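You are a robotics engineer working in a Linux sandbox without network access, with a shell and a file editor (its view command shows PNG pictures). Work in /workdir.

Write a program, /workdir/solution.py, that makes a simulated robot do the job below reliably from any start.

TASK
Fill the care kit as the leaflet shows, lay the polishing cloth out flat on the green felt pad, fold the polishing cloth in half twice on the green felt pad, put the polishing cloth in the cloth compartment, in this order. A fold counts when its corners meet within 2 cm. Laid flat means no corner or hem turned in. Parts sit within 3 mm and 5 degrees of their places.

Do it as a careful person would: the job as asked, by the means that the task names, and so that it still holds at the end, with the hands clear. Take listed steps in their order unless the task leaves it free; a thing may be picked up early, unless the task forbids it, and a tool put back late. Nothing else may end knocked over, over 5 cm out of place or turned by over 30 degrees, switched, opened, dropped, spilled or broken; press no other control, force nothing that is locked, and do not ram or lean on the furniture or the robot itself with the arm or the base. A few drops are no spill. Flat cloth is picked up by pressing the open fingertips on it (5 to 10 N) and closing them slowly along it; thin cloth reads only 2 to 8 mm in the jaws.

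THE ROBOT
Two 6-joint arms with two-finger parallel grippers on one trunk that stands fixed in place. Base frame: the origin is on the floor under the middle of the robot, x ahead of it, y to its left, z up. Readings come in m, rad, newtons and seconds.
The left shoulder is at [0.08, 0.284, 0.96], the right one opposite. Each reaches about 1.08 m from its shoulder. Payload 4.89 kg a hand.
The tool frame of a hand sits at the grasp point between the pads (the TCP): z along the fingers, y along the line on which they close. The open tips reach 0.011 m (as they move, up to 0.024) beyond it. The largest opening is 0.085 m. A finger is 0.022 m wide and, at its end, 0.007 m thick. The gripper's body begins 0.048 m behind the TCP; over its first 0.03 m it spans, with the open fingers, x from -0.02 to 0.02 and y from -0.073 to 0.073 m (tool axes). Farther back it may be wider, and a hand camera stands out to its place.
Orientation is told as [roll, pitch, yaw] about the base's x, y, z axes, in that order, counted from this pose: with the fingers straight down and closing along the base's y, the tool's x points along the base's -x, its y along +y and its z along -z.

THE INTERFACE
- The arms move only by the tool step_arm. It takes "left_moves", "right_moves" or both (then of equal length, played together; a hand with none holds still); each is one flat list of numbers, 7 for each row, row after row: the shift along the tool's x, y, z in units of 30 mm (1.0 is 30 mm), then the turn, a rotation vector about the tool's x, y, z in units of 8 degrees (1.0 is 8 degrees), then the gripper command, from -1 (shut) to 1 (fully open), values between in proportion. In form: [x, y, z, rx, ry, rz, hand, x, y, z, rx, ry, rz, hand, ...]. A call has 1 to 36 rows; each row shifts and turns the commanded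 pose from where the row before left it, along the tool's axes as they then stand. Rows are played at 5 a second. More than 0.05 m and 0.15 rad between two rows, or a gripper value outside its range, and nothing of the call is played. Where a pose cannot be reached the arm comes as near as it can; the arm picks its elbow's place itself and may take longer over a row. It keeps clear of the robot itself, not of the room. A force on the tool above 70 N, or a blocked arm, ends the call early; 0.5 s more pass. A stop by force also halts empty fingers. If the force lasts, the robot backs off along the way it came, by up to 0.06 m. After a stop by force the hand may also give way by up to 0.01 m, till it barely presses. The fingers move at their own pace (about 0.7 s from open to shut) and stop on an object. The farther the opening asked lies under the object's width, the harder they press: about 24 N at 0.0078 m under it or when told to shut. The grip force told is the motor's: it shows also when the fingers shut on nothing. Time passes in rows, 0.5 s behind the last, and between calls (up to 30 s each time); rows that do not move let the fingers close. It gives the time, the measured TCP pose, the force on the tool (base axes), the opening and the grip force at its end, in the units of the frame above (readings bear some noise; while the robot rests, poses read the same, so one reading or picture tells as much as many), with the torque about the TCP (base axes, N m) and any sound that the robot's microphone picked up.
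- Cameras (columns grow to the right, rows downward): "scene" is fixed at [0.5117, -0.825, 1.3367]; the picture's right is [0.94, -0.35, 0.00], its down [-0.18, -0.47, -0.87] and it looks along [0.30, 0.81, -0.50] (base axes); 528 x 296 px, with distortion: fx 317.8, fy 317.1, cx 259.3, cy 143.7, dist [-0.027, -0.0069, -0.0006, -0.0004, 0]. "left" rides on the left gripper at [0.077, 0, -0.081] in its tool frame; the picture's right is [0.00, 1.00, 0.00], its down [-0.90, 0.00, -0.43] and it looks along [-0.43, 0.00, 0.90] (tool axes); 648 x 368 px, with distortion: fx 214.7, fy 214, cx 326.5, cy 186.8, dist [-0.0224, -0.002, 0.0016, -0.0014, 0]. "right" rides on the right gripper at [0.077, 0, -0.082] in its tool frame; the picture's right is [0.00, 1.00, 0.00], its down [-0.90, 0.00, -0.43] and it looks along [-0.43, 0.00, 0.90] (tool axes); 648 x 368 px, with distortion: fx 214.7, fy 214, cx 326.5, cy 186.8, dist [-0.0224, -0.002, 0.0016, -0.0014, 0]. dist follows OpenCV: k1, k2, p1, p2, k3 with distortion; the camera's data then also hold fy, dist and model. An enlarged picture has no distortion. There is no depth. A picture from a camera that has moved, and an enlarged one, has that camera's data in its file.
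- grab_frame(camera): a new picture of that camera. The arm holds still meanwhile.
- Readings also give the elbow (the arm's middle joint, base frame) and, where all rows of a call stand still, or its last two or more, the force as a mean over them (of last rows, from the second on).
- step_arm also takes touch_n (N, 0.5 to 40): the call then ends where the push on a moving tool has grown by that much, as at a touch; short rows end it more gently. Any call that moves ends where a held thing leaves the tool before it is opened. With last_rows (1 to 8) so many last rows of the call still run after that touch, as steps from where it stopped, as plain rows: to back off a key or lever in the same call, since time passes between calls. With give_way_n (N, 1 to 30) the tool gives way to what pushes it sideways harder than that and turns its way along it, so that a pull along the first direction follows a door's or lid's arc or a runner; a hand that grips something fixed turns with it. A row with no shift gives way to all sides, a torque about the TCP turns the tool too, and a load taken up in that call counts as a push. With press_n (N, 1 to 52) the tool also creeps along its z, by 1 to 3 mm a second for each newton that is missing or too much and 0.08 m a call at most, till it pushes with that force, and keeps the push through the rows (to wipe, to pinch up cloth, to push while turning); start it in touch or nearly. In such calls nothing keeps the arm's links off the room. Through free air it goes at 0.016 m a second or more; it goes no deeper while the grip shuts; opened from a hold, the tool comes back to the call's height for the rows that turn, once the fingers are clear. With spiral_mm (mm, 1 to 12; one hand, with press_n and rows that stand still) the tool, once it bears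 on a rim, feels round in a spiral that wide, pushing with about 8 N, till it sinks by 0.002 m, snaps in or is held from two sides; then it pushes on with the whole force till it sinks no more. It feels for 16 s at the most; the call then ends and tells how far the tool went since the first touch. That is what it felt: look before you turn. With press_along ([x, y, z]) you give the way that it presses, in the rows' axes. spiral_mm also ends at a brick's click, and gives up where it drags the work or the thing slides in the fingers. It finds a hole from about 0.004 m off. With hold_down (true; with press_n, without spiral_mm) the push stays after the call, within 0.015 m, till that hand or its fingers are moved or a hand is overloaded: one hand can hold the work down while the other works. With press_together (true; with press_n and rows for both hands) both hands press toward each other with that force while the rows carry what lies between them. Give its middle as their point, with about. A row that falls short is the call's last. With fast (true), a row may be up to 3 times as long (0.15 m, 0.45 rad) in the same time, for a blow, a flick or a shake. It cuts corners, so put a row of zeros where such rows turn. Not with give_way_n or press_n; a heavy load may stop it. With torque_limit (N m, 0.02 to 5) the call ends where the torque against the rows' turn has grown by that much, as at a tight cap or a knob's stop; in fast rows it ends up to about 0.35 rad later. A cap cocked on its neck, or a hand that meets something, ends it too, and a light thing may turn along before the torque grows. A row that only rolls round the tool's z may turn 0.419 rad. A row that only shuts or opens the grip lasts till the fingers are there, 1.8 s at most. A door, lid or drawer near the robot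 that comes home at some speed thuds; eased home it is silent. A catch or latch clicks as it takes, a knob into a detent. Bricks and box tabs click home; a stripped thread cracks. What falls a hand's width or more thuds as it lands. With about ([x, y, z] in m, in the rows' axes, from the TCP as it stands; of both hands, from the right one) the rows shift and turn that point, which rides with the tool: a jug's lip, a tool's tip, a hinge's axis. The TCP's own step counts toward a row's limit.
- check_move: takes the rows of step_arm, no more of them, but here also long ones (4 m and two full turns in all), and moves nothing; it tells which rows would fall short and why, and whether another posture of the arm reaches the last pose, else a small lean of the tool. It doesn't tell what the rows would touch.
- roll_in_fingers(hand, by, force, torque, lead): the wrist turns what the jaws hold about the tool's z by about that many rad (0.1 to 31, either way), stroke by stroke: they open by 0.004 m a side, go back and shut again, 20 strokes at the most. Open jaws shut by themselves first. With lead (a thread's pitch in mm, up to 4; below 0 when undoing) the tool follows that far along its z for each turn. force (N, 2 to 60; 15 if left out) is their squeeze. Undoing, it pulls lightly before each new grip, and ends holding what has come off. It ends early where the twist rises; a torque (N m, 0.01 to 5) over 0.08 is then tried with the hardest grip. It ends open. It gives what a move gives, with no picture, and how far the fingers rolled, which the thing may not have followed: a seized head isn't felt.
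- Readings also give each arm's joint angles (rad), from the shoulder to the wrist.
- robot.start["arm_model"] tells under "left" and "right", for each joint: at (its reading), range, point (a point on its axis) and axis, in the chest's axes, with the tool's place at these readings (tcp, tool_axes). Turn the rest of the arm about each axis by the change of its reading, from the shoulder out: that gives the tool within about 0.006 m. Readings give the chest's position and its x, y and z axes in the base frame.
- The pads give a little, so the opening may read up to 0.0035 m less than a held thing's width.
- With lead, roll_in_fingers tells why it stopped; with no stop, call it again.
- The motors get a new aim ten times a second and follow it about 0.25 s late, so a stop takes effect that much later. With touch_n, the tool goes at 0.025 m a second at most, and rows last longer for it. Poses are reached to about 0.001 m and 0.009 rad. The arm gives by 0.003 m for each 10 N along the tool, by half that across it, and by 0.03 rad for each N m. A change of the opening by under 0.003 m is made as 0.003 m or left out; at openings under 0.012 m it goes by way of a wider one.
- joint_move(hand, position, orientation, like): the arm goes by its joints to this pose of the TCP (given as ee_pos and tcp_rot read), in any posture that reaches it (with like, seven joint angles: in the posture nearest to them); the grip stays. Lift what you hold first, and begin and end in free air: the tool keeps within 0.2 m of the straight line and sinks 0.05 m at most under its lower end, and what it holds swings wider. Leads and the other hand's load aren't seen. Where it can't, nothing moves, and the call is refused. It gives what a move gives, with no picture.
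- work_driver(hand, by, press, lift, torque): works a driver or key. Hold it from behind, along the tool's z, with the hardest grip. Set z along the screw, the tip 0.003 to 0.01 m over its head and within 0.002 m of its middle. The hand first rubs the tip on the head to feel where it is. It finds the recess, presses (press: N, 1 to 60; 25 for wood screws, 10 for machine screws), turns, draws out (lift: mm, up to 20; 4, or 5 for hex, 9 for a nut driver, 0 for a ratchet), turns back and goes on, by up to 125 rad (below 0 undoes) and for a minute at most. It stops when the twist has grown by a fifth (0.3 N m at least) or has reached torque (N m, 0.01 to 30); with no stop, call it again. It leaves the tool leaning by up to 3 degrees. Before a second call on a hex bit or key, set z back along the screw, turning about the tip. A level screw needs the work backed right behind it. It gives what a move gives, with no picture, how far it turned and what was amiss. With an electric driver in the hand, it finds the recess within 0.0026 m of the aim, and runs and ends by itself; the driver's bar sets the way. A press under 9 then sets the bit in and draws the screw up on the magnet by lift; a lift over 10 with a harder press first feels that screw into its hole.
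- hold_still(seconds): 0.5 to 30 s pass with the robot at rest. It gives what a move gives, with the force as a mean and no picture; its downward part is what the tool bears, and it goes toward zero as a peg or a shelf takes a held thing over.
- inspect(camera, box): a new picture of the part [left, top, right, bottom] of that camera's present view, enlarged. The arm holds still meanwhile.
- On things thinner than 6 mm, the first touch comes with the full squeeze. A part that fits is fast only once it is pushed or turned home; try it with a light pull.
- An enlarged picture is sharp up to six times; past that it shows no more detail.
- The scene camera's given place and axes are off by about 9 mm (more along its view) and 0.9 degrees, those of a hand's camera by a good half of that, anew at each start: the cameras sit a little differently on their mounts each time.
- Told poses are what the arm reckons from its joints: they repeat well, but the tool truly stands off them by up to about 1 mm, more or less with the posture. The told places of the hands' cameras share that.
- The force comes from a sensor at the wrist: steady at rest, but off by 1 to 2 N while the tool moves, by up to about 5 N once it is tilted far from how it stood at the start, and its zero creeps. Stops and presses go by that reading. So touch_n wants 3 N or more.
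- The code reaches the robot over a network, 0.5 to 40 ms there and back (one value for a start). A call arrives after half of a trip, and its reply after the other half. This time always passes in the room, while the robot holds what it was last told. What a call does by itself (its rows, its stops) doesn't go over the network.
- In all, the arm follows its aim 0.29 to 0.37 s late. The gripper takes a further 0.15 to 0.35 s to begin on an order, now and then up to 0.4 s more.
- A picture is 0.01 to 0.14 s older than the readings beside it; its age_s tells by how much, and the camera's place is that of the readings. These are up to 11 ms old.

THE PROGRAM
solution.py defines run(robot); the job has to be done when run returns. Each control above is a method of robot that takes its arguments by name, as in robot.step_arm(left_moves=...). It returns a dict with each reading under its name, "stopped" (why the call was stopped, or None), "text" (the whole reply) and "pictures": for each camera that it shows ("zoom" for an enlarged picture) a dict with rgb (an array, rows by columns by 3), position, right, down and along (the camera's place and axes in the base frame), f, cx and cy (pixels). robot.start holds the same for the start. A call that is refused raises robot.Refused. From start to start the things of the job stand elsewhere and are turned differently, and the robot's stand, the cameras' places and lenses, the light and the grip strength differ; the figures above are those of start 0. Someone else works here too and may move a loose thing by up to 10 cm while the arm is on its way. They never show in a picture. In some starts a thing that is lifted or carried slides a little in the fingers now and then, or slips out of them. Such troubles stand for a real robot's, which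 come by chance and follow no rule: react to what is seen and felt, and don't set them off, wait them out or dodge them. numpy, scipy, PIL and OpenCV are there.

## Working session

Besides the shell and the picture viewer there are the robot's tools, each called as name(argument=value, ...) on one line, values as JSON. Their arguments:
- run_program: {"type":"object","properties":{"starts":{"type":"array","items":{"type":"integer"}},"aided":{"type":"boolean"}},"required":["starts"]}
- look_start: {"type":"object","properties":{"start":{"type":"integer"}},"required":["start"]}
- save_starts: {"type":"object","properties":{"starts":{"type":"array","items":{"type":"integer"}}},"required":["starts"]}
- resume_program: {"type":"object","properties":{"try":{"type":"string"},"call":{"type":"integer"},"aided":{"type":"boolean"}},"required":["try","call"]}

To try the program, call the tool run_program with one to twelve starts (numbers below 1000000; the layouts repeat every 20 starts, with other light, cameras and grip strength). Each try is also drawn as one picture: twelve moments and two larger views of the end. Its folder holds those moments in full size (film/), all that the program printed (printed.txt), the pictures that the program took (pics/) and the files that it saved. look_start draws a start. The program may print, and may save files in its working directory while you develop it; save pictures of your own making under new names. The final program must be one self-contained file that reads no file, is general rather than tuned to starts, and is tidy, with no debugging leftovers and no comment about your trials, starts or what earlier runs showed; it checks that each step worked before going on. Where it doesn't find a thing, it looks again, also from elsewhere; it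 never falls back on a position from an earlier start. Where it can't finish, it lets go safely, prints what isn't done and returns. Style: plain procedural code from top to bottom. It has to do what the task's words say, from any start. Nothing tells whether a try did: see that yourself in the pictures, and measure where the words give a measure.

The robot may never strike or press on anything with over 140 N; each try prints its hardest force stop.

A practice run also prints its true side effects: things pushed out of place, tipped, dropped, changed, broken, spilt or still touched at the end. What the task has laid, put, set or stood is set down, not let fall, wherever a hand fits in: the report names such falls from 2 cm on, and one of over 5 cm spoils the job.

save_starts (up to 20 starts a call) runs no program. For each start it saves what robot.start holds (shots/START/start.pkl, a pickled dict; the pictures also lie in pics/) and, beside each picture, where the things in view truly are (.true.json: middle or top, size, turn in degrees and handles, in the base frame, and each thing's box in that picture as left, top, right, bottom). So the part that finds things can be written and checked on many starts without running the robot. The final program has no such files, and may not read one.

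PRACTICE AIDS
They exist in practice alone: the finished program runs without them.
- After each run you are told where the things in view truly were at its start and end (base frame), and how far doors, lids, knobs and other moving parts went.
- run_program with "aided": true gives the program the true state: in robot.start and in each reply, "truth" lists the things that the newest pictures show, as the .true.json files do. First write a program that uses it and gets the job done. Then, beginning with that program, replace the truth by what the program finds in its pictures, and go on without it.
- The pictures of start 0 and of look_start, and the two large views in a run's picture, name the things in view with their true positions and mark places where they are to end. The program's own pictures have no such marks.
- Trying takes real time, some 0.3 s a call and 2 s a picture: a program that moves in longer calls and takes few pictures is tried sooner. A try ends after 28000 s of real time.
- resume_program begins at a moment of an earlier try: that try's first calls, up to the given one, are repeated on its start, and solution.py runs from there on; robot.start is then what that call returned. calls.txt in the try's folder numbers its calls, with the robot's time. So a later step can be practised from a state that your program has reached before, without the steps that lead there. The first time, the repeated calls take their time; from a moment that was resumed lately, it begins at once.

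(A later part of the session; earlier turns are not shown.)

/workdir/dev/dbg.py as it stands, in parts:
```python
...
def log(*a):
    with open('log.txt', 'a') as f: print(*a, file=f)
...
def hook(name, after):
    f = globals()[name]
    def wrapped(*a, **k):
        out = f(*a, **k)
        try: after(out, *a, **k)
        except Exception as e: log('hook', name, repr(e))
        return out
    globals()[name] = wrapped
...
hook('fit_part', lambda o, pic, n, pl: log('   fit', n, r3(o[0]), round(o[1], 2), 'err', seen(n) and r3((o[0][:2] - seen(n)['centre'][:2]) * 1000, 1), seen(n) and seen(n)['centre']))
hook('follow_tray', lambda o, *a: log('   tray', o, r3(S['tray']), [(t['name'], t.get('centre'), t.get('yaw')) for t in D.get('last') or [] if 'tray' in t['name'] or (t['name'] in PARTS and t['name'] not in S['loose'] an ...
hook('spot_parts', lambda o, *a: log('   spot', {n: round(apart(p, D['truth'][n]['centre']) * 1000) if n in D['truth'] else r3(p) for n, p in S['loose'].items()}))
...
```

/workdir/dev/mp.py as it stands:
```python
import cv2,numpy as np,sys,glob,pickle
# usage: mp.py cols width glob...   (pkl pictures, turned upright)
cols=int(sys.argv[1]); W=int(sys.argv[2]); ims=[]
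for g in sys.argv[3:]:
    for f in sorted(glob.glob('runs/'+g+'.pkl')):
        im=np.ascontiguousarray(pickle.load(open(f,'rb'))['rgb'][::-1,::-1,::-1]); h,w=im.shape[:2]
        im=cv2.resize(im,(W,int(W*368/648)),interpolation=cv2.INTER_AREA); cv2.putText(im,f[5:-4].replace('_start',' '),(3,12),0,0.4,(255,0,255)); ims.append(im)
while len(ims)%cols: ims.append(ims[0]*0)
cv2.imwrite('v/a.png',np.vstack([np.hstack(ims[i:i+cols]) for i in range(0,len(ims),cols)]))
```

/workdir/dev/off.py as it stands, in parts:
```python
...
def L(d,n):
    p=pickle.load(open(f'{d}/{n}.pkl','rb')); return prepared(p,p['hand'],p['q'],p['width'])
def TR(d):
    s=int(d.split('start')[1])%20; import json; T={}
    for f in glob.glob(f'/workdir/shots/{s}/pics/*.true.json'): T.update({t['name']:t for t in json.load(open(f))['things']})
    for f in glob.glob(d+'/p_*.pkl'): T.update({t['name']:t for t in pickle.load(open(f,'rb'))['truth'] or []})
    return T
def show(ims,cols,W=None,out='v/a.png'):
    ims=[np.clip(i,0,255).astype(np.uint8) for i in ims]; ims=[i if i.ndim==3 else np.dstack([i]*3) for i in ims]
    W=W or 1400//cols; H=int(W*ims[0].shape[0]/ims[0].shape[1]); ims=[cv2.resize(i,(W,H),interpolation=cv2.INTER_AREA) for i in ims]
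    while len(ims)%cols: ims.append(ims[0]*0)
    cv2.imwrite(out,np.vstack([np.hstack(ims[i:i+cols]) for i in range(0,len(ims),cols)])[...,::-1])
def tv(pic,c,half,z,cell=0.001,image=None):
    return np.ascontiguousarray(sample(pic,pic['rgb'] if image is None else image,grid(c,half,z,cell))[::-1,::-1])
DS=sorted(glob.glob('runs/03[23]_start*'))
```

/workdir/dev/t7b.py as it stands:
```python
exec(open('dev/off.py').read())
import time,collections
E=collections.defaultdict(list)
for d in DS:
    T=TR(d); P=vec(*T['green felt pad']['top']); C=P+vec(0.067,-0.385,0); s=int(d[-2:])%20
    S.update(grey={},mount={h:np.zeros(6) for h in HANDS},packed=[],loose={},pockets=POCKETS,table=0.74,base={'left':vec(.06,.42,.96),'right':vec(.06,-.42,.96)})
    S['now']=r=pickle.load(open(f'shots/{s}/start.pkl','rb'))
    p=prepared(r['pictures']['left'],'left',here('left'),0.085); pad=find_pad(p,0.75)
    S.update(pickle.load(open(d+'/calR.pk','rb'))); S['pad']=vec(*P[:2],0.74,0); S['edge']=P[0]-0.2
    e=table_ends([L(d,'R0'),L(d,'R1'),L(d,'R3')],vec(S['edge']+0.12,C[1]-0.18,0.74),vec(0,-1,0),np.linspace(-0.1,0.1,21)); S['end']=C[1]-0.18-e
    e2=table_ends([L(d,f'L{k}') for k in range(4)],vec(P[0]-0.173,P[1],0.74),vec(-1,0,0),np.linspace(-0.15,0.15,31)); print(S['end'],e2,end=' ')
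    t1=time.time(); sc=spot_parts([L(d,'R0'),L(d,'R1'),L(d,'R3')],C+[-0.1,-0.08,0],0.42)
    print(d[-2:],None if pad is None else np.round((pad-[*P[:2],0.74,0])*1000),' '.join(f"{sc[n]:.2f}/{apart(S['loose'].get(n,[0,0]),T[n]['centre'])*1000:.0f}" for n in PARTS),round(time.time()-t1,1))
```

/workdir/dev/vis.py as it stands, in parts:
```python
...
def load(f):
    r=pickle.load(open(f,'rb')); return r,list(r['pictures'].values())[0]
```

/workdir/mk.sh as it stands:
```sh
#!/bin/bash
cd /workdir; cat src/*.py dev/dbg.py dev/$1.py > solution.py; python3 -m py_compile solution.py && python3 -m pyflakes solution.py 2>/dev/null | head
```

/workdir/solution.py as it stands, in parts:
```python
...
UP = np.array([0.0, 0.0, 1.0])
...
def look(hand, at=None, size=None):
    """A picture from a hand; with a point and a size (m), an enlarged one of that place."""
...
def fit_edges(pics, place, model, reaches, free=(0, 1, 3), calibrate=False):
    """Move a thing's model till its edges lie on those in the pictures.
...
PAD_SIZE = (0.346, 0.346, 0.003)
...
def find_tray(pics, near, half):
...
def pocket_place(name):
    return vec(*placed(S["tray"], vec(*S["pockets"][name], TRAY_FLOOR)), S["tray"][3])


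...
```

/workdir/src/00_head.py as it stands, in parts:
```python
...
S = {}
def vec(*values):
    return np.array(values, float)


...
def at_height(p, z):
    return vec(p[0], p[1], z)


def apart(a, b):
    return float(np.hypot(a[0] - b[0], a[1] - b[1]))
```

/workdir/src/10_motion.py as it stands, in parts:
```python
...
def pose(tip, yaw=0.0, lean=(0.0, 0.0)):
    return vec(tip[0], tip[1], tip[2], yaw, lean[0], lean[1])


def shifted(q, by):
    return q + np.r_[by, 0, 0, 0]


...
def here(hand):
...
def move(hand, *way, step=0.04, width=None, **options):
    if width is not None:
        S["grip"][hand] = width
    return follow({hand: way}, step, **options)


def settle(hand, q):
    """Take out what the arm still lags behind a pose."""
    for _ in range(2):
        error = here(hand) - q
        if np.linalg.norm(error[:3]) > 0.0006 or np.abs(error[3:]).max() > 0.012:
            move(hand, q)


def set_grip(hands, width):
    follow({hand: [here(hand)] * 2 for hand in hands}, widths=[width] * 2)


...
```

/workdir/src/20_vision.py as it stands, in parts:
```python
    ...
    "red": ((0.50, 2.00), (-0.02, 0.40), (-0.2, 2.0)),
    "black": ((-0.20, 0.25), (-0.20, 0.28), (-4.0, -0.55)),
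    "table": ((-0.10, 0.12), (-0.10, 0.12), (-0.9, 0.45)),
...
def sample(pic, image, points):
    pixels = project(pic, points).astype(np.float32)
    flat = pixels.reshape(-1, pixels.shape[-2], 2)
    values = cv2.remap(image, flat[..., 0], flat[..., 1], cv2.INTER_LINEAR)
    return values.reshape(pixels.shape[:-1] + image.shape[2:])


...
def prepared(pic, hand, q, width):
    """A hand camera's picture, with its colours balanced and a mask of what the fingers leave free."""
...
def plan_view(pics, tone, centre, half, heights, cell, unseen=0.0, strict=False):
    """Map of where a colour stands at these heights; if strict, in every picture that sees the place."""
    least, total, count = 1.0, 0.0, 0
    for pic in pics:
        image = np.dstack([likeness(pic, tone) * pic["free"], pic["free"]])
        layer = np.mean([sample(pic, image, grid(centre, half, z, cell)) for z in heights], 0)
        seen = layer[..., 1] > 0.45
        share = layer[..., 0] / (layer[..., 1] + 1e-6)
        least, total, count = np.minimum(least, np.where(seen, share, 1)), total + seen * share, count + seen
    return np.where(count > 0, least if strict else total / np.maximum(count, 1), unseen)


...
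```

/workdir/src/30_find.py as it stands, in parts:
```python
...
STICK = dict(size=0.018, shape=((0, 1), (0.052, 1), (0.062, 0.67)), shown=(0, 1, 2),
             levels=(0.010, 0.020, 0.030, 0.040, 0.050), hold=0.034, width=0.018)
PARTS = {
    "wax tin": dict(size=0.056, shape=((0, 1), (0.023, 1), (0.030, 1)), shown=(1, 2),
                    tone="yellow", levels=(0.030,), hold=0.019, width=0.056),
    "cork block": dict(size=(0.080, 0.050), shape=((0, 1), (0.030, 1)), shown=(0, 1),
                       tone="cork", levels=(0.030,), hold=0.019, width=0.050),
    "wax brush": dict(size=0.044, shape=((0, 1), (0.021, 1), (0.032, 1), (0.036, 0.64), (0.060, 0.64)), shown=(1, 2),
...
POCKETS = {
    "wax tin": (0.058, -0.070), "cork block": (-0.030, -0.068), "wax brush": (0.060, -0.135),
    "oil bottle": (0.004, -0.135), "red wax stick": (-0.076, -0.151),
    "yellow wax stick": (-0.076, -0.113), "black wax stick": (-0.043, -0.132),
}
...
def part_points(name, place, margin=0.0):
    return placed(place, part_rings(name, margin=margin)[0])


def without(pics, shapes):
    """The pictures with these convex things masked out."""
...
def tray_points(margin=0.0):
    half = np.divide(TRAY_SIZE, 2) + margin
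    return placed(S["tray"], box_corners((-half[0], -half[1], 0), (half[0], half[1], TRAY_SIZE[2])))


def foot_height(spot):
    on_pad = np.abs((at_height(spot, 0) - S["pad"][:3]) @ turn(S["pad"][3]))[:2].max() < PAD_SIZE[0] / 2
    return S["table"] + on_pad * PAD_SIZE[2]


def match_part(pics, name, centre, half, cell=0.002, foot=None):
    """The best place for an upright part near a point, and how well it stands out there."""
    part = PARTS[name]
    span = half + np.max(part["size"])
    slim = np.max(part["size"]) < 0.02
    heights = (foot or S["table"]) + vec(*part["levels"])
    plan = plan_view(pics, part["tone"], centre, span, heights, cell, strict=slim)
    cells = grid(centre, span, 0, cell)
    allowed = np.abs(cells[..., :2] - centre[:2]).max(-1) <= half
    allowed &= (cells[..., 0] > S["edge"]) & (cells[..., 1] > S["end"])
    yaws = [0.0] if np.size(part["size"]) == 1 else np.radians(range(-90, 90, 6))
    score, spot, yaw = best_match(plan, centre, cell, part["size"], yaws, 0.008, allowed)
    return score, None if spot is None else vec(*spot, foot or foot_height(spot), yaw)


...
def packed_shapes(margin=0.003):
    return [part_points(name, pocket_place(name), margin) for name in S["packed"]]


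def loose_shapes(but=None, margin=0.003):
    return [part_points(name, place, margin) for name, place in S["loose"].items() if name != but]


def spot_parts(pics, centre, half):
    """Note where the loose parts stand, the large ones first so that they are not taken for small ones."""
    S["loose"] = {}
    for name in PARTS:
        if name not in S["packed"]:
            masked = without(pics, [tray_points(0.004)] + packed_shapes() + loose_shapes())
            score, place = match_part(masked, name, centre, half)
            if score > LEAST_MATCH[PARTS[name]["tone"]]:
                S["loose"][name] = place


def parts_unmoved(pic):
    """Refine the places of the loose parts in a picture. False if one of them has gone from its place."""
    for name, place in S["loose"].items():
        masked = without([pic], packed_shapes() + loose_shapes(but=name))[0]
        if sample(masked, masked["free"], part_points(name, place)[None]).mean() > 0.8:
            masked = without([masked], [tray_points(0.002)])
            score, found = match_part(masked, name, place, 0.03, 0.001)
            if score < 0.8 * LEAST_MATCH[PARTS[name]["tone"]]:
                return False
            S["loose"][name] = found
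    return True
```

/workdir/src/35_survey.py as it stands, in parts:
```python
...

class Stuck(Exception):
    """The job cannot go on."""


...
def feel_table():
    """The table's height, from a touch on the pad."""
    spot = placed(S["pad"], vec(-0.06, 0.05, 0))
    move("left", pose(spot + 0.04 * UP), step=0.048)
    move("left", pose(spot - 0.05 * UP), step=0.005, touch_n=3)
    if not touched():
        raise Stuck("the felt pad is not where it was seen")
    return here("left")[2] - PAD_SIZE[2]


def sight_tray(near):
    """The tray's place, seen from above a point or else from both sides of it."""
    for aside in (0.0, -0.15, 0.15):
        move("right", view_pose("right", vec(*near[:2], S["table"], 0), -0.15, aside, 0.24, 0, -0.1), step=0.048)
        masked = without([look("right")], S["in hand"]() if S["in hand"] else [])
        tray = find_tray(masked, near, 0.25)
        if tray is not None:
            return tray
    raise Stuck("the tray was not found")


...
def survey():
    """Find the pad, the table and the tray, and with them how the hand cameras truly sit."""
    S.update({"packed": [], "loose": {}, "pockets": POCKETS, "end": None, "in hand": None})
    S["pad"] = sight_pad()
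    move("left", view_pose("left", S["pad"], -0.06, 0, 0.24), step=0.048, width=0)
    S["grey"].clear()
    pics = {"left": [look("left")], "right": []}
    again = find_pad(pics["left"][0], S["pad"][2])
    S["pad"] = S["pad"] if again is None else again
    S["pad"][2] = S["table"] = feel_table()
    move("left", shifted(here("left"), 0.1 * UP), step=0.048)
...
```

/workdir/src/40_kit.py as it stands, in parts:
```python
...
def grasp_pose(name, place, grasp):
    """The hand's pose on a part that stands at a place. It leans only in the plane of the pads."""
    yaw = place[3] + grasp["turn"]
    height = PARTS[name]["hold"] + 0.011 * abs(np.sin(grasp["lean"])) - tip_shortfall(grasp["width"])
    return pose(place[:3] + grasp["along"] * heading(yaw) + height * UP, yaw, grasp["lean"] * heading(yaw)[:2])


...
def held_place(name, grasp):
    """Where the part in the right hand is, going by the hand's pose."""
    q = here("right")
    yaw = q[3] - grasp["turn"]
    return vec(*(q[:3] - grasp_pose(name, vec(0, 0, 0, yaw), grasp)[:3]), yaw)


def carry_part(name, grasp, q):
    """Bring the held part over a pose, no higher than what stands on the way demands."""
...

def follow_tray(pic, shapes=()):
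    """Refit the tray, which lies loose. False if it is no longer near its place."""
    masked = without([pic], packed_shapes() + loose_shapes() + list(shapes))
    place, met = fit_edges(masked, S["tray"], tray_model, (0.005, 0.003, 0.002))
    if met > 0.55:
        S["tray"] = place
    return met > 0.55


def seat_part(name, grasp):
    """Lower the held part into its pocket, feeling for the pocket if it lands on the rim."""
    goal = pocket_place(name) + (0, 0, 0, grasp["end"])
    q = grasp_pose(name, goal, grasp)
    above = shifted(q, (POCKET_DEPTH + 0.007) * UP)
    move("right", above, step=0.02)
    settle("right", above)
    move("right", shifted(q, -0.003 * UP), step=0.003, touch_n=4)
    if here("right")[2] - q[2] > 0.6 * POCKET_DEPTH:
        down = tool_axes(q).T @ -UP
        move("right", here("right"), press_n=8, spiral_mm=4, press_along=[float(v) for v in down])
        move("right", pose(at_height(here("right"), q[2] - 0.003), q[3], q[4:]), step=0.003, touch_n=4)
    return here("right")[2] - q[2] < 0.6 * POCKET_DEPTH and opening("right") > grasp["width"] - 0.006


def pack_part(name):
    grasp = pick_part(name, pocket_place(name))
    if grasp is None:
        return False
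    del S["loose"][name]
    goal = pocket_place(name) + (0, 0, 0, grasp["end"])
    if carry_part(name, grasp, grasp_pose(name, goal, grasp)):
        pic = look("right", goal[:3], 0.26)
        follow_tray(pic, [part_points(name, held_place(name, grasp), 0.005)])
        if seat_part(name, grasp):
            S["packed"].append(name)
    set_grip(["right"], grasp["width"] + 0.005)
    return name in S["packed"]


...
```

View /workdir/runs/034_start40/film.png

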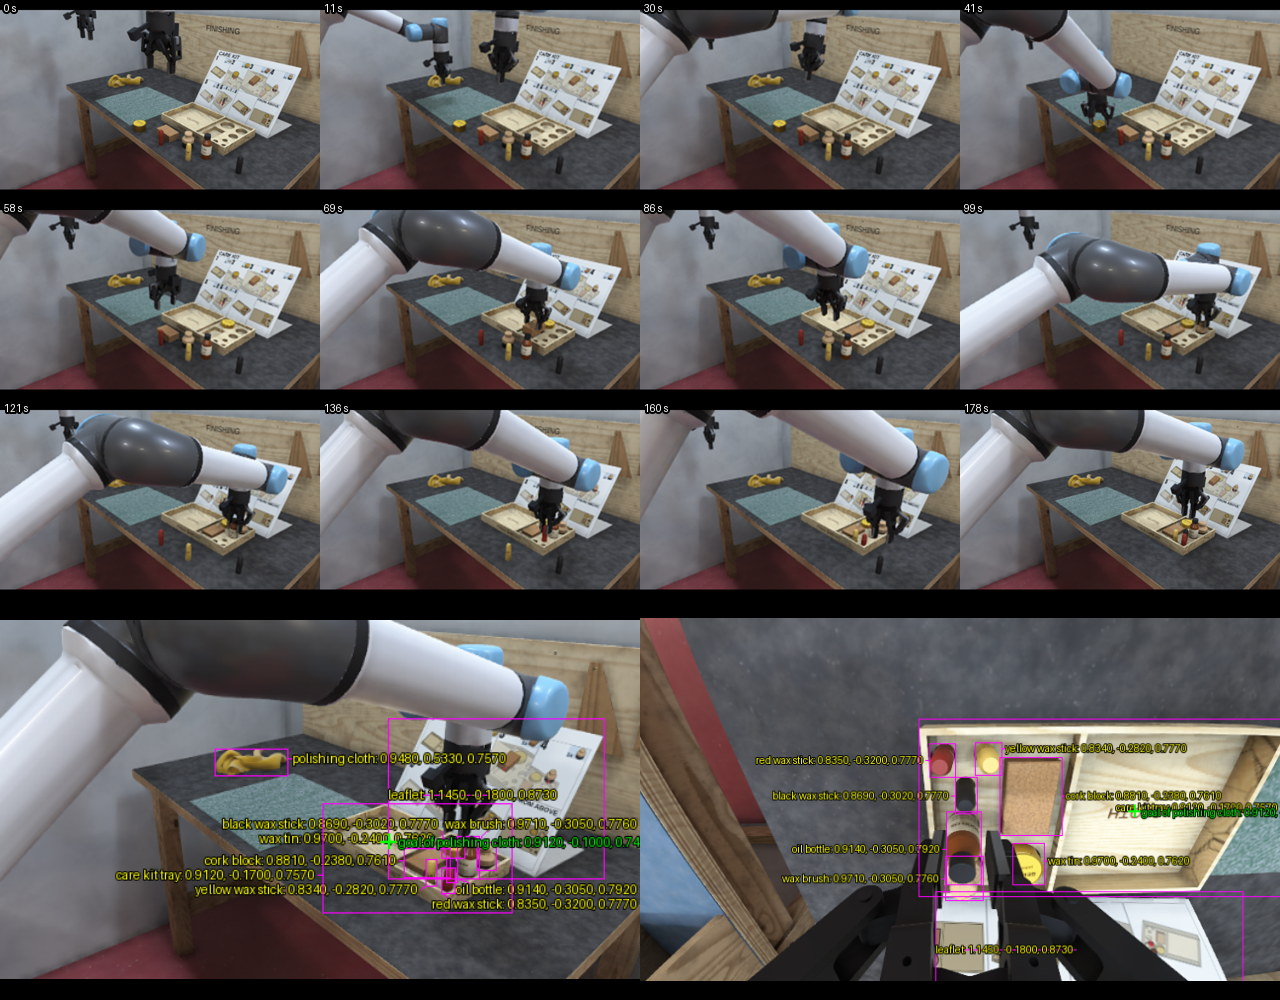

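```bash
cd /workdir && grep -hE "seat_part|spot|fit " runs/034_start40/log.txt | grep -v settle | cut -c1-330 | tail -28; echo; sed -n '/fit cork block \[0.6859/,/spot/p' runs/034_start51/log.txt | cut -c1-220;  tail -9 runs/034_start51/log.txt | cut -c1-420; python3 dev/mp.py 4 350 '034_start51/*pack_part' '034_start40/015*' '034_start51/*pick_part'
```

```text
   spot {'wax tin': 2, 'cork block': 3, 'wax brush': 3, 'oil bottle': 2, 'red wax stick': 4, 'yellow wax stick': 5, 'black wax stick': 246}
   fit wax tin [0.6864, -0.0086, 0.7419, 0.0] 0.76 err [-0.6, -0.6] [0.687, -0.008, 0.756]
#32 t=46.7 pack_part/seat_part r q=[0.9683, -0.2417, 0.7869, 0.6892, 0.1139, 0.0977] F=[-0.1, 0.1, -0.1] w=0.055  
#35 t=50.8 pack_part/seat_part r q=[0.9694, -0.2417, 0.7649, 0.6982, 0.1136, 0.0979] F=[0.1, 0.0, 0.2] w=0.055 stopped in row 9 (right hand): the force on the tool changed by as much as was asked; the  
   fit cork block [0.7412, -0.1246, 0.7419, -1.6058] 0.84 err [-0.8, -1.6] [0.742, -0.123, 0.755]
#47 t=69.5 pack_part/seat_part r q=[0.8695, -0.2389, 0.787, -0.012, -0.005, -0.0019] F=[0.0, -0.2, -0.1] w=0.0499  
#50 t=73.7 pack_part/seat_part r q=[0.8706, -0.2389, 0.764, -0.01, -0.005, -0.0019] F=[0.5, -0.4, 0.6] w=0.0499 stopped in row 9 (right hand): the force on the tool changed by as much as was asked; the  
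   spot {'wax brush': 4, 'oil bottle': 2, 'red wax stick': 4, 'yellow wax stick': 3, 'black wax stick': 2}
   fit wax brush [0.757, -0.2207, 0.7419, 0.0] 0.84 err [-0.0, -0.7] [0.757, -0.22, 0.77]
#67 t=95.2 pack_part/seat_part r q=[0.97, -0.3051, 0.8128, -0.005, 0.12, -0.0006] F=[0.4, 0.5, -0.8] w=0.0288  
#70 t=99.4 pack_part/seat_part r q=[0.9702, -0.3051, 0.7895, -0.0049, 0.119, 0.0014] F=[0.5, -0.6, 0.4] w=0.0288 stopped in row 9 (right hand): the force on the tool changed by as much as was asked; the  
   fit oil bottle [0.7574, -0.3071, 0.7419, 0.0] 0.84 err [0.4, -0.1] [0.757, -0.307, 0.786]
#83 t=117.2 pack_part/seat_part r q=[0.9152, -0.3053, 0.809, -0.005, 0.003, -0.002] F=[0.1, -0.3, -0.4] w=0.0336  
#86 t=121.4 pack_part/seat_part r q=[0.9143, -0.3053, 0.7871, -0.005, -0.0, -0.005] F=[0.8, 0.5, 0.0] w=0.0336 stopped in row 9 (right hand): the force on the tool changed by as much as was asked; the  
   fit red wax stick [0.6857, -0.1508, 0.7419, 0.0] 1.0 err [-0.3, -0.8] [0.686, -0.15, 0.771]
   fit red wax stick [0.6859, -0.151, 0.7419, 0.0] 1.0 err [-0.1, -1.0] [0.686, -0.15, 0.771]
#99 t=136.5 pack_part/seat_part r q=[0.835, -0.3216, 0.8046, -0.005, -0.002, -0.004] F=[-0.3, -0.2, -0.4] w=0.0176  
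#100 t=139.0 pack_part/seat_part r q=[0.8351, -0.3213, 0.7818, -0.014, 0.0041, 0.0039] F=[0.3, -0.4, 0.4] w=0.0176 stopped in row 9 (right hand): the force on the tool changed by as much as was asked; the  
   fit yellow wax stick [0.7004, -0.2779, 0.7419, 0.0] 1.0 err [0.4, -0.9] [0.7, -0.277, 0.771]
#113 t=153.5 pack_part/seat_part r q=[0.8347, -0.2833, 0.8051, -0.002, 0.003, -0.0] F=[0.2, -0.4, -0.2] w=0.0179  
#114 t=156.0 pack_part/seat_part r q=[0.8345, -0.2827, 0.7823, -0.011, -0.0029, 0.005] F=[0.3, -0.1, 0.1] w=0.0179 stopped in row 9 (right hand): the force on the tool changed by as much as was asked; the  
   fit black wax stick [0.7765, -0.4252, 0.7419, 0.0] 1.0 err [0.5, -0.2] [0.776, -0.425, 0.771]
#127 t=171.4 pack_part/seat_part r q=[0.8679, -0.3017, 0.8053, -0.03, 0.0, 0.0] F=[-0.4, -0.5, -0.3] w=0.0176  
#130 t=175.6 pack_part/seat_part r q=[0.8683, -0.3019, 0.7817, -0.021, 0.0, 0.0] F=[0.0, 0.0, -0.2] w=0.0176 stopped in row 9 (right hand): the force on the tool changed by as much as was asked; the  

   fit cork block [0.6859, -0.0678, 0.7414, 0.1675] 0.84 err [-1.1, 0.2] [0.687, -0.068, 0.755]
#40 t=55.3 pack_part/pick_part r q=[0.7075, -0.0643, 0.781, 0.162, -0.0046, -0.0028] F=[0.1, 0.2, 0.4] w=0.0704  
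#41 t=57.0 pack_part/pick_part r q=[0.708, -0.0633, 0.7571, 0.171, 0.0011, 0.0053] F=[-0.7, -0.2, 0.8] w=0.0704  
#42 t=57.9 pick_part/settle r q=[0.7073, -0.0646, 0.7569, 0.171, -0.0046, -0.0028] F=[-0.5, 0.1, 0.7] w=0.0704  
#43 t=58.7 pick_part/settle r q=[0.7081, -0.0638, 0.7579, 0.162, 0.0053, -0.0012] F=[0.0, -0.3, 0.5] w=0.0704  
#44 t=61.0 pick_part/set_grip r q=[0.7083, -0.0638, 0.7579, 0.164, 0.0033, -0.0015] F=[0.0, -0.2, 0.5] w=0.05  
#45 t=62.8 pack_part/carry_part r q=[0.7082, -0.0644, 0.8518, 0.164, 0.0072, -0.0008] F=[-0.4, 0.0, 0.2] w=0.0122 stopped in row 6 (right hand): the held thing left the tool; the commanded pose is now the 
#46 t=64.7 pack_part/set_grip r q=[0.7082, -0.0642, 0.8522, 0.164, 0.0072, -0.0008] F=[-0.1, 0.0, 0.3] w=0.0551  
#47 t=65.5 fill_kit/rise r q=[0.7081, -0.0642, 0.8589, 0.164, 0.0062, -0.001] F=[-0.6, -0.4, 0.2] w=0.0551  
#48 t=66.8 fill_kit/overview r q=[0.7105, -0.0901, 0.9616, -0.002, -0.201, 0.0004] F=[0.3, 0.3, -1.2] w=0.0  
#49 PIC 014_overview right
#50 t=68.9 fill_kit/overview r q=[0.7127, -0.3893, 0.9611, -0.0003, -0.202, 0.003] F=[-0.2, 0.8, -0.8] w=0.0  
#51 PIC 015_overview right
   spot {'cork block': 3, 'wax brush': 1, 'oil bottle': 2, 'red wax stick': 1, 'yellow wax stick': 1, 'black wax stick': 2}
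#131 t=181.7 pack_part/carry_part r q=[0.819, -0.3023, 0.8529, 0.002, 0.0, -0.002] F=[-0.7, -0.7, 0.3] w=0.018  
#132 PIC 027_pack_part right
   tray True [0.8646, -0.17, 0.7414, 0.0013] [('black wax stick', [0.819, -0.303, 0.849], -25.0), ('care kit tray', [0.862, -0.17, 0.757], -90.0)]
#133 t=183.1 pack_part/seat_part r q=[0.8219, -0.3023, 0.8042, 0.002, 0.002, -0.002] F=[-0.3, -1.1, 0.7] w=0.018  
#134 t=184.7 pack_part/seat_part r q=[0.8212, -0.3021, 0.7964, 0.002, -0.007, 0.003] F=[-0.8, -1.1, 1.6] w=0.018 stopped in row 5 (right hand): the force on the tool changed by as much as was asked; the  
#135 t=188.1 pack_part/seat_part r q=[0.8205, -0.3031, 0.7807, 0.002, -0.011, 0.009] F=[-0.2, -0.7, 1.0] w=0.018 stopped in row 1 (right hand): it sank and bears again, or is held from two sides; the com ['the right tool went since the first touch: [-0.0009, -0.0013, -0.0154]']
#136 t=189.2 pack_part/seat_part r q=[0.8202, -0.3029, 0.7807, 0.002, -0.011, 0.009] F=[0.5, -0.7, 1.0] w=0.018 stopped in row 1 (right hand): the force on the tool changed by as much as was asked; the  
#137 t=190.4 pack_part/set_grip r q=[0.8208, -0.3032, 0.7807, 0.002, -0.011, 0.009] F=[-0.1, -0.3, 0.3] w=0.0235  
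#138 t=191.5 fill_kit/rise r q=[0.8205, -0.3028, 0.859, 0.002, -0.011, 0.009] F=[0.4, -0.1, 0.4] w=0.0235  
```

View /workdir/v/a.png

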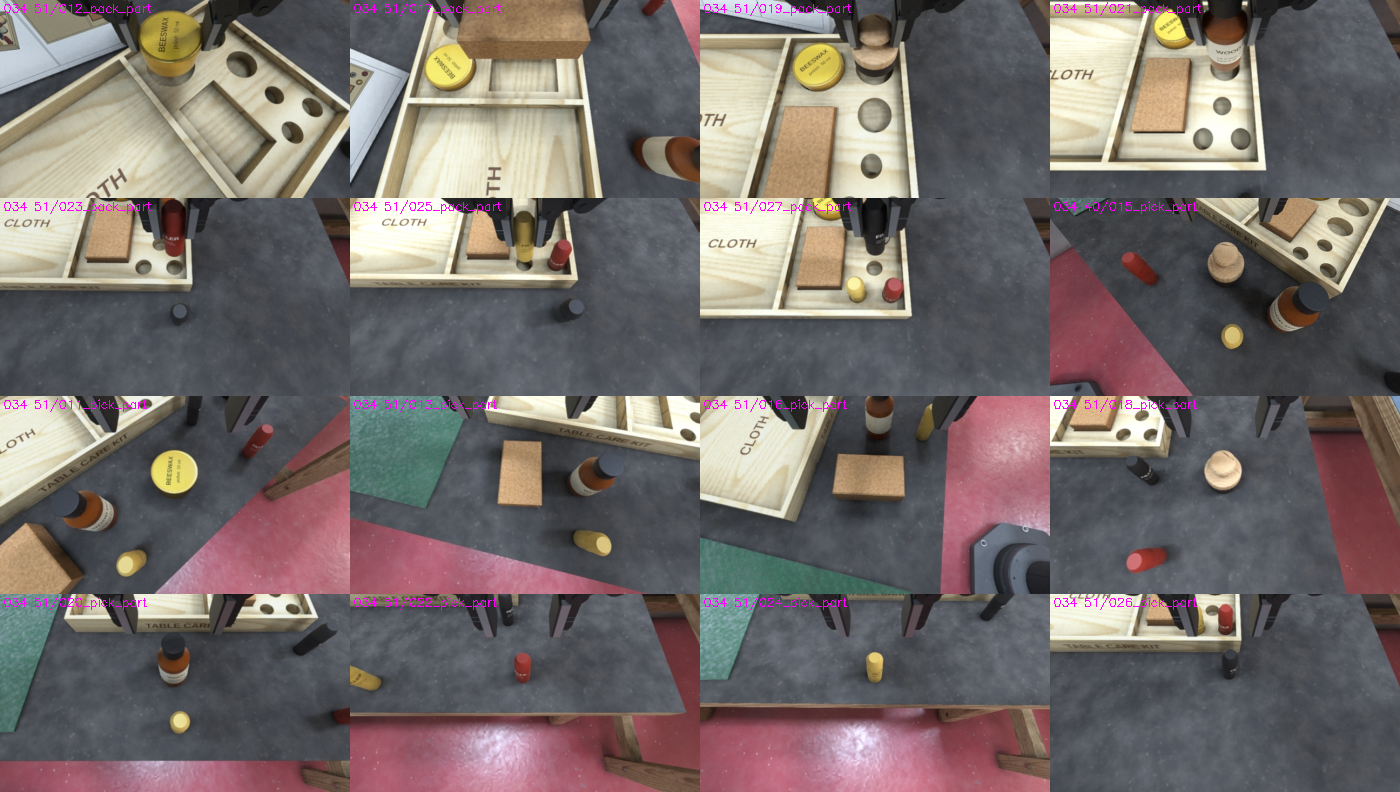

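```bash
cd /workdir && cat >> dev/off.py <<'EOF'
def LS(f):
    f=glob.glob('runs/'+f+'*.pkl')[0]; p=pickle.load(open(f,'rb')); S.update(p['S']); o=prepared(p,p['hand'],p['q'],p['width']); o['T']={t['name']:t for t in p.get('truth') or []}; return o
EOF
cat > dev/t9.py <<'EOF'
exec(open('dev/off.py').read())
pics=[LS('034_start40/009'),LS('034_start40/010')]; c=S['tray'][:3]+(-0.15,-0.05,0)
spot_parts(pics,c,0.45); print(S['loose']['black wax stick'])
m=without(pics,[tray_points(0.004)]+loose_shapes('black wax stick'))
ims=[tv(p,c,0.35,0.77) for p in pics]+[plan_view(m,'black',c,0.35,0.74+vec(*STICK['levels']),0.001,strict=True)[::-1,::-1]*255]
show(ims,3)
EOF
python3 dev/t9.py
```

```text
Traceback (most recent call last):
  File "/workdir/dev/t9.py", line 3, in <module>
    spot_parts(pics,c,0.45); print(S['loose']['black wax stick'])
    ~~~~~~~~~~^^^^^^^^^^^^^
  File "/workdir/src/30_find.py", line 186, in spot_parts
    score, place = match_part(masked, name, centre, half)
                   ~~~~~~~~~~^^^^^^^^^^^^^^^^^^^^^^^^^^^^
  File "/workdir/src/30_find.py", line 145, in match_part
    allowed &= (cells[..., 0] > S["edge"]) & (cells[..., 1] > S["end"])
                                              ^^^^^^^^^^^^^^^^^^^^^^^^
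TypeError: '>' not supported between instances of 'float' and 'NoneType'
```

View /workdir/v/a.png

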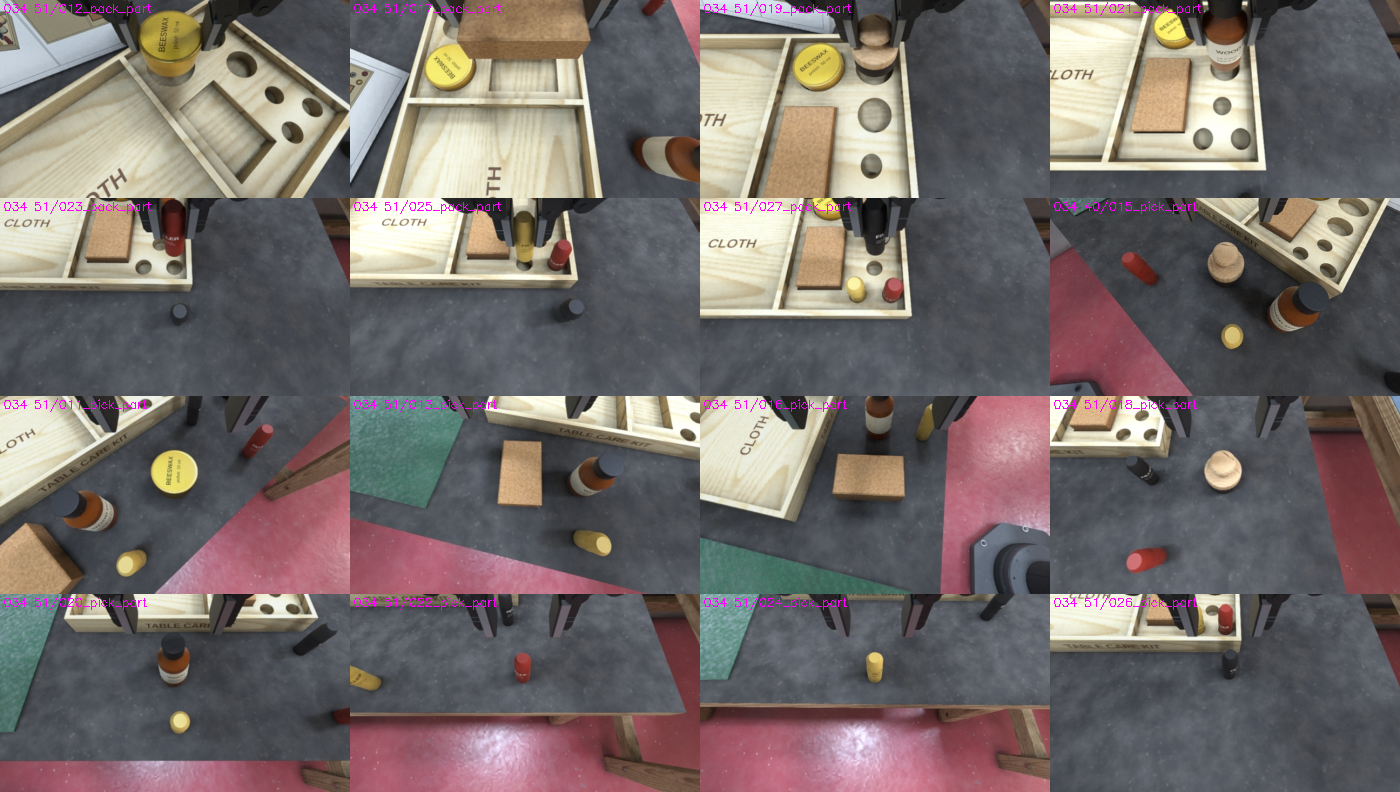

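```bash
cd /workdir && sed -i "s/^spot_parts(pics/S['end']=-0.55; spot_parts(pics/" dev/t9.py && python3 dev/t9.py
```

```text
[ 0.7591 -0.1795  0.7419  0.    ]
```

View /workdir/v/a.png

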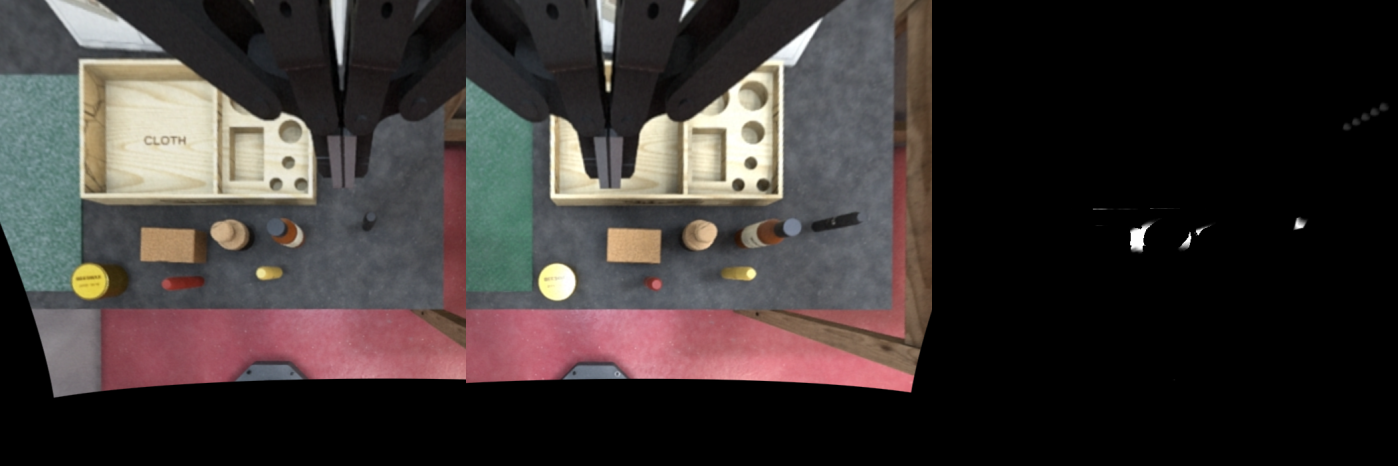

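```bash
cd /workdir && python3 - <<'EOF'
s=open('src/20_vision.py').read()
s=s.replace('(-4.0, -0.55)),','(-4.0, -0.68)),').replace("share = layer[..., 0] / (layer[..., 1] + 1e-6)","share = layer[..., 0] / np.maximum(layer[..., 1], 0.85)")
open('src/20_vision.py','w').write(s)
EOF
cat > dev/t9.py <<'EOF'
exec(open('dev/off.py').read())
for d in sorted(glob.glob('runs/'+sys.argv[1]+'*')):
    fs=sorted(glob.glob(d+'/*_overview.pkl'))
    for a,b in zip(fs[::2],fs[1::2]):
        pics=[LS(a[5:-4]),LS(b[5:-4])]; T={**pics[0]['T'],**pics[1]['T']}; c=S['tray'][:3]+(-0.08,-0.05,0); S['end']=S['end'] or S['tray'][1]-0.378
        spot_parts(pics,c,0.45); out=[]
        for n in PARTS:
            if n in S['packed']: continue
            m=without(pics,[tray_points(0.004)]+packed_shapes()+loose_shapes(n)); sc,pl=match_part(m,n,c,0.45)
            s2=match_part(without(m,[part_points(n,pl,0.012)]),n,c,0.45)[0]
            out.append(f"{sc:.2f}({s2:.2f})/{apart(S['loose'].get(n,[0,0]),T[n]['centre'])*1000 if n in T else -1:.0f}")
        print(a[5:-13],*out)
    for f in sorted(glob.glob(d+'/*_pick_part.pkl')):
        p=LS(f[5:-4]); n='black wax stick'
        if n in p['T'] and n in S['loose']:
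            pl=at_height(p['T'][n]['centre'],0.74); m=without([p],packed_shapes()+loose_shapes(but=n))[0]
            if sample(m,m['free'],part_points(n,vec(*pl,0))[None]).mean()>0.8: sc,q=match_part([m],n,pl,0.03,0.001); print(f"{apart(p['eye'],pl):.2f}:{sc:.2f}/{apart(q,pl)*1000:.0f}",end=' ')
    print()
EOF
python3 dev/t9.py 034; python3 dev/t7b.py | cut -d']' -f2 | awk '{print $7}' | tr '\n' ' '
```

```text
034_start40/009 0.62(0.03)/2 0.90(0.01)/3 0.56(0.00)/3 0.46(0.17)/2 0.75(0.14)/4 0.62(0.03)/5 0.60(0.30)/246
034_start40/016 0.45(0.00)/4 0.47(0.18)/2 0.76(0.14)/4 0.62(0.02)/3 0.29(0.21)/173
0.23:0.50/13 0.16:0.56/6 0.22:0.53/8 0.08:0.57/6 
034_start51/009 0.38(0.02)/3 0.82(0.01)/2 0.62(0.01)/2 0.47(0.18)/2 0.76(0.13)/2 0.68(0.01)/1 0.11(0.08)/798
034_start51/014 0.81(0.01)/3 0.58(0.02)/1 0.47(0.18)/2 0.75(0.13)/1 0.68(0.02)/1 0.11(0.11)/798
0.18:0.55/8 0.13:0.42/8 0.21:0.55/9 0.08:0.51/5 
 Traceback (most recent call last):
  File "/workdir/dev/t7b.py", line 13, in <module>
    print(d[-2:],None if pad is None else np.round((pad-[*P[:2],0.74,0])*1000),' '.join(f"{sc[n]:.2f}/{apart(S['loose'].get(n,[0,0]),T[n]['centre'])*1000:.0f}" for n in PARTS),round(time.time()-t1,1))
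                                                                               ~~~~~~~~^^^^^^^^^^^^^^^^^^^^^^^^^^^^^^^^^^^^^^^^^^^^^^^^^^^^^^^^^^^^^^^^^^^^^^^^^^^^^^^^^^^^^^^^
  File "/workdir/dev/t7b.py", line 13, in <genexpr>
    print(d[-2:],None if pad is None else np.round((pad-[*P[:2],0.74,0])*1000),' '.join(f"{sc[n]:.2f}/{apart(S['loose'].get(n,[0,0]),T[n]['centre'])*1000:.0f}" for n in PARTS),round(time.time()-t1,1))
                                                                                           ~~^^^
TypeError: 'NoneType' object is not subscriptable
```

```bash
cd /workdir && python3 - <<'EOF'
s=open('src/20_vision.py').read()
s=s.replace('(-4.0, -0.68)),','(-4.0, -0.55)),')
s=s.replace("    return np.where(count > 0, least if strict else total / np.maximum(count, 1), unseen)","    mean = total / np.maximum(count, 1)\n    return np.where(count > 0, (least + mean) / 2 if strict else mean, unseen)")
open('src/20_vision.py','w').write(s)
s=open('src/30_find.py').read()
s=s.replace('''def spot_parts(pics, centre, half):''','''def other_things(name):
    """What to mask out when looking for a part; for a black one also the shadows round the others' feet."""
    shapes = [tray_points(0.003)] + packed_shapes() + loose_shapes(name)
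    if PARTS[name]["tone"] == "black":
        wide = [tray_points(0.012)] + loose_shapes(name, 0.012)
        shapes += [points[points[:, 2] < S["table"] + 0.005] for points in wide]
    return shapes


def spot_parts(pics, centre, half):''')
s=s.replace('''            masked = without(pics, [tray_points(0.004)] + packed_shapes() + loose_shapes())
            score, place = match_part(masked, name, centre, half)
''','''            score, place = match_part(without(pics, other_things(name)), name, centre, half)
''')
s=s.replace('''        masked = without([pic], packed_shapes() + loose_shapes(but=name))[0]
        if sample(masked, masked["free"], part_points(name, place)[None]).mean() > 0.8:
            masked = without([masked], [tray_points(0.002)])
            score, found = match_part(masked, name, place, 0.03, 0.001)
''','''        masked = without([pic], other_things(name))[0]
        if sample(masked, masked["free"], part_points(name, place)[None]).mean() > 0.6:
            score, found = match_part([masked], name, place, 0.03, 0.001)
''')
s=s.replace('''    return score, None if spot is None else vec(*spot, foot or foot_height(spot), yaw)''','''    return score, None if spot is None else vec(*spot, foot or foot_height(spot), yaw)''')
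s=s.replace('''    scores = {}
''','')
open('src/30_find.py','w').write(s)
s=open('dev/t9.py').read()
s=s.replace("m=without(pics,[tray_points(0.004)]+packed_shapes()+loose_shapes(n))","m=without(pics,other_things(n))").replace("m=without([p],packed_shapes()+loose_shapes(but=n))[0]","m=without([p],other_things(n))[0]")
open('dev/t9.py','w').write(s)
EOF
python3 dev/t9.py 034; cat > dev/t10.py <<'EOF'
exec(open('dev/off.py').read())
for d in DS:
    T=TR(d); P=vec(*T['green felt pad']['top']); C=P+vec(0.067,-0.385,0)
    S.update(packed=[],loose={},pockets=POCKETS,table=0.74); S.update(pickle.load(open(d+'/calR.pk','rb'))); S['pad']=vec(*P[:2],0.74,0); S['edge']=P[0]-0.2; S['end']=C[1]-0.378
    pics=[L(d,'R0'),L(d,'R1'),L(d,'R3')]; c=C+[-0.1,-0.08,0]; spot_parts(pics,c,0.42); out=[]
    for n in PARTS:
        m=without(pics,other_things(n)); sc,pl=match_part(m,n,c,0.45); s2=match_part(without(m,[part_points(n,pl,0.012)]),n,c,0.45)[0]
        out.append(f"{sc:.2f}({s2:.2f})/{apart(S['loose'].get(n,[0,0]),T[n]['centre'])*1000 if n in T else -1:.0f}")
    print(d[-2:],*out)
EOF
python3 dev/t10.py
```

```text
034_start40/009 0.62(0.03)/2 0.90(0.01)/3 0.53(0.00)/3 0.46(0.17)/2 0.69(0.14)/4 0.59(0.03)/5 0.50(0.35)/2
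034_start40/016 0.53(0.00)/4 0.47(0.18)/2 0.70(0.15)/4 0.60(0.02)/3 0.46(0.30)/2
0.23:0.53/4 0.16:0.54/4 0.22:0.54/8 0.08:0.64/4 
034_start51/009 0.38(0.02)/3 0.82(0.01)/2 0.62(0.01)/2 0.47(0.18)/2 0.71(0.13)/2 0.62(0.01)/1 0.38(0.14)/1
034_start51/014 0.81(0.01)/3 0.58(0.02)/1 0.47(0.18)/2 0.71(0.13)/1 0.62(0.02)/1 0.39(0.14)/2
0.21:0.58/9 
20 0.86(0.21)/1 0.90(0.11)/2 0.66(0.26)/1 0.50(0.07)/1 0.59(0.24)/2 0.67(0.14)/1 0.53(0.06)/8
21 0.88(0.25)/1 0.90(0.12)/2 0.66(0.21)/0 0.53(0.15)/2 0.69(0.26)/1 0.50(0.36)/7 0.52(0.25)/5
24 0.88(0.23)/0 0.93(0.13)/2 0.58(0.28)/1 0.51(0.17)/4 0.68(0.23)/1 0.63(0.30)/2 0.58(0.00)/4
25 0.89(0.18)/0 0.83(0.11)/2 0.80(0.28)/2 0.49(0.10)/2 0.43(0.16)/2 0.59(0.12)/1 0.36(0.06)/1
26 0.91(0.31)/2 0.89(0.11)/1 0.46(0.22)/21 0.50(0.07)/1 0.63(0.26)/1 0.64(0.24)/1 0.43(0.38)/2
27 0.90(0.16)/1 0.88(0.11)/4 0.68(0.24)/1 0.47(0.15)/5 0.58(0.19)/1 0.66(0.14)/2 0.60(0.13)/3
28 0.89(0.31)/2 0.87(0.15)/2 0.25(0.23)/983 0.49(0.12)/2 0.64(0.25)/1 0.68(0.22)/1 0.32(0.25)/5
29 0.88(0.22)/1 0.86(0.12)/2 0.64(0.18)/2 0.68(0.07)/9 0.61(0.25)/4 0.55(0.25)/6 0.50(0.08)/2
30 0.86(0.13)/1 0.90(0.09)/3 0.47(0.25)/17 0.47(0.08)/4 0.70(0.13)/1 0.68(0.12)/0 0.53(0.24)/4
31 0.84(0.23)/1 0.90(0.09)/2 0.50(0.17)/12 0.52(0.16)/3 0.66(0.25)/2 0.61(0.30)/1 0.58(0.12)/2
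32 0.91(0.31)/1 0.93(0.11)/3 0.66(0.29)/1 0.69(0.08)/9 0.66(0.22)/1 0.41(0.33)/2 0.31(0.05)/4
33 0.93(0.25)/1 0.90(0.13)/2 0.61(0.31)/1 0.54(0.30)/3 0.64(0.25)/2 0.56(0.36)/3 0.56(0.06)/1
```

```bash
cd /workdir && python3 - <<'EOF'
s=open('src/10_motion.py').read()
old=s[s.index('def settle('):s.index('def set_grip(')]
s=s.replace(old,'''def settle(hand, q):
    """Take out what the arm still lags behind a pose."""
    if np.linalg.norm(here(hand)[:3] - q[:3]) > 0.0014:
        move(hand, q)


''')
open('src/10_motion.py','w').write(s)
s=open('src/35_survey.py').read()
s=s.replace('''    return here("left")[2] - PAD_SIZE[2]''','''    return here("left")[2] - PAD_SIZE[2] - TOUCH_GAP''')
s=s.replace('''class Stuck(''','''TOUCH_GAP = 0.0016


class Stuck(''')
s=s.replace('''def sight_tray(near):''','''def sight_tray(near, hidden=lambda: []):''').replace('''        masked = without([look("right")], S["in hand"]() if S["in hand"] else [])
        tray = find_tray(masked, near, 0.25)''','''        tray = find_tray(without([look("right")], hidden()), near, 0.25)''')
s=s.replace('''    S.update({"packed": [], "loose": {}, "pockets": POCKETS, "end": None, "in hand": None})''','''    S.update(packed=[], loose={}, pockets=POCKETS, end=None)''')
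open('src/35_survey.py','w').write(s)
s=open('src/40_kit.py').read()
old=s[s.index('def follow_tray('):s.index('def seat_part(')]
s=s.replace(old,'''def tray_unmoved(pic, hidden=()):
    """Whether the tray, which lies loose, is still at its place."""
    masked = without([pic], packed_shapes() + loose_shapes() + list(hidden))
    place, met = fit_edges(masked, S["tray"], tray_model, (0.005, 0.003, 0.002))
    return met > 0.5 and apart(place, S["tray"]) < 0.005


''')
s=s.replace('''        move("right", pose(at_height(here("right"), q[2] - 0.003), q[3], q[4:]), step=0.003, touch_n=4)
''','''    if here("right")[2] - q[2] > 0.003:
        move("right", shifted(here("right"), (q[2] - 0.002 - here("right")[2]) * UP), step=0.003, touch_n=6)
''')
s=s.replace('''        pic = look("right", goal[:3], 0.26)
        follow_tray(pic, [part_points(name, held_place(name, grasp), 0.005)])
''','''        def in_hand():
            return [part_points(name, held_place(name, grasp), 0.006)]
        if not tray_unmoved(look("right", goal[:3], 0.26), in_hand()):
            S["tray"] = sight_tray(S["tray"][:3], in_hand)
            carry_part(name, grasp, grasp_pose(name, pocket_place(name) + (0, 0, 0, grasp["end"]), grasp))
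''')
open('src/40_kit.py','w').write(s)
s=open('dev/dbg.py').read()
s=s.replace("hook('follow_tray'","hook('tray_unmoved'")
open('dev/dbg.py','w').write(s)
EOF
python3 dev/mp.py 4 350 '03[23]_start*/heap'
```

```text
(no output)
```

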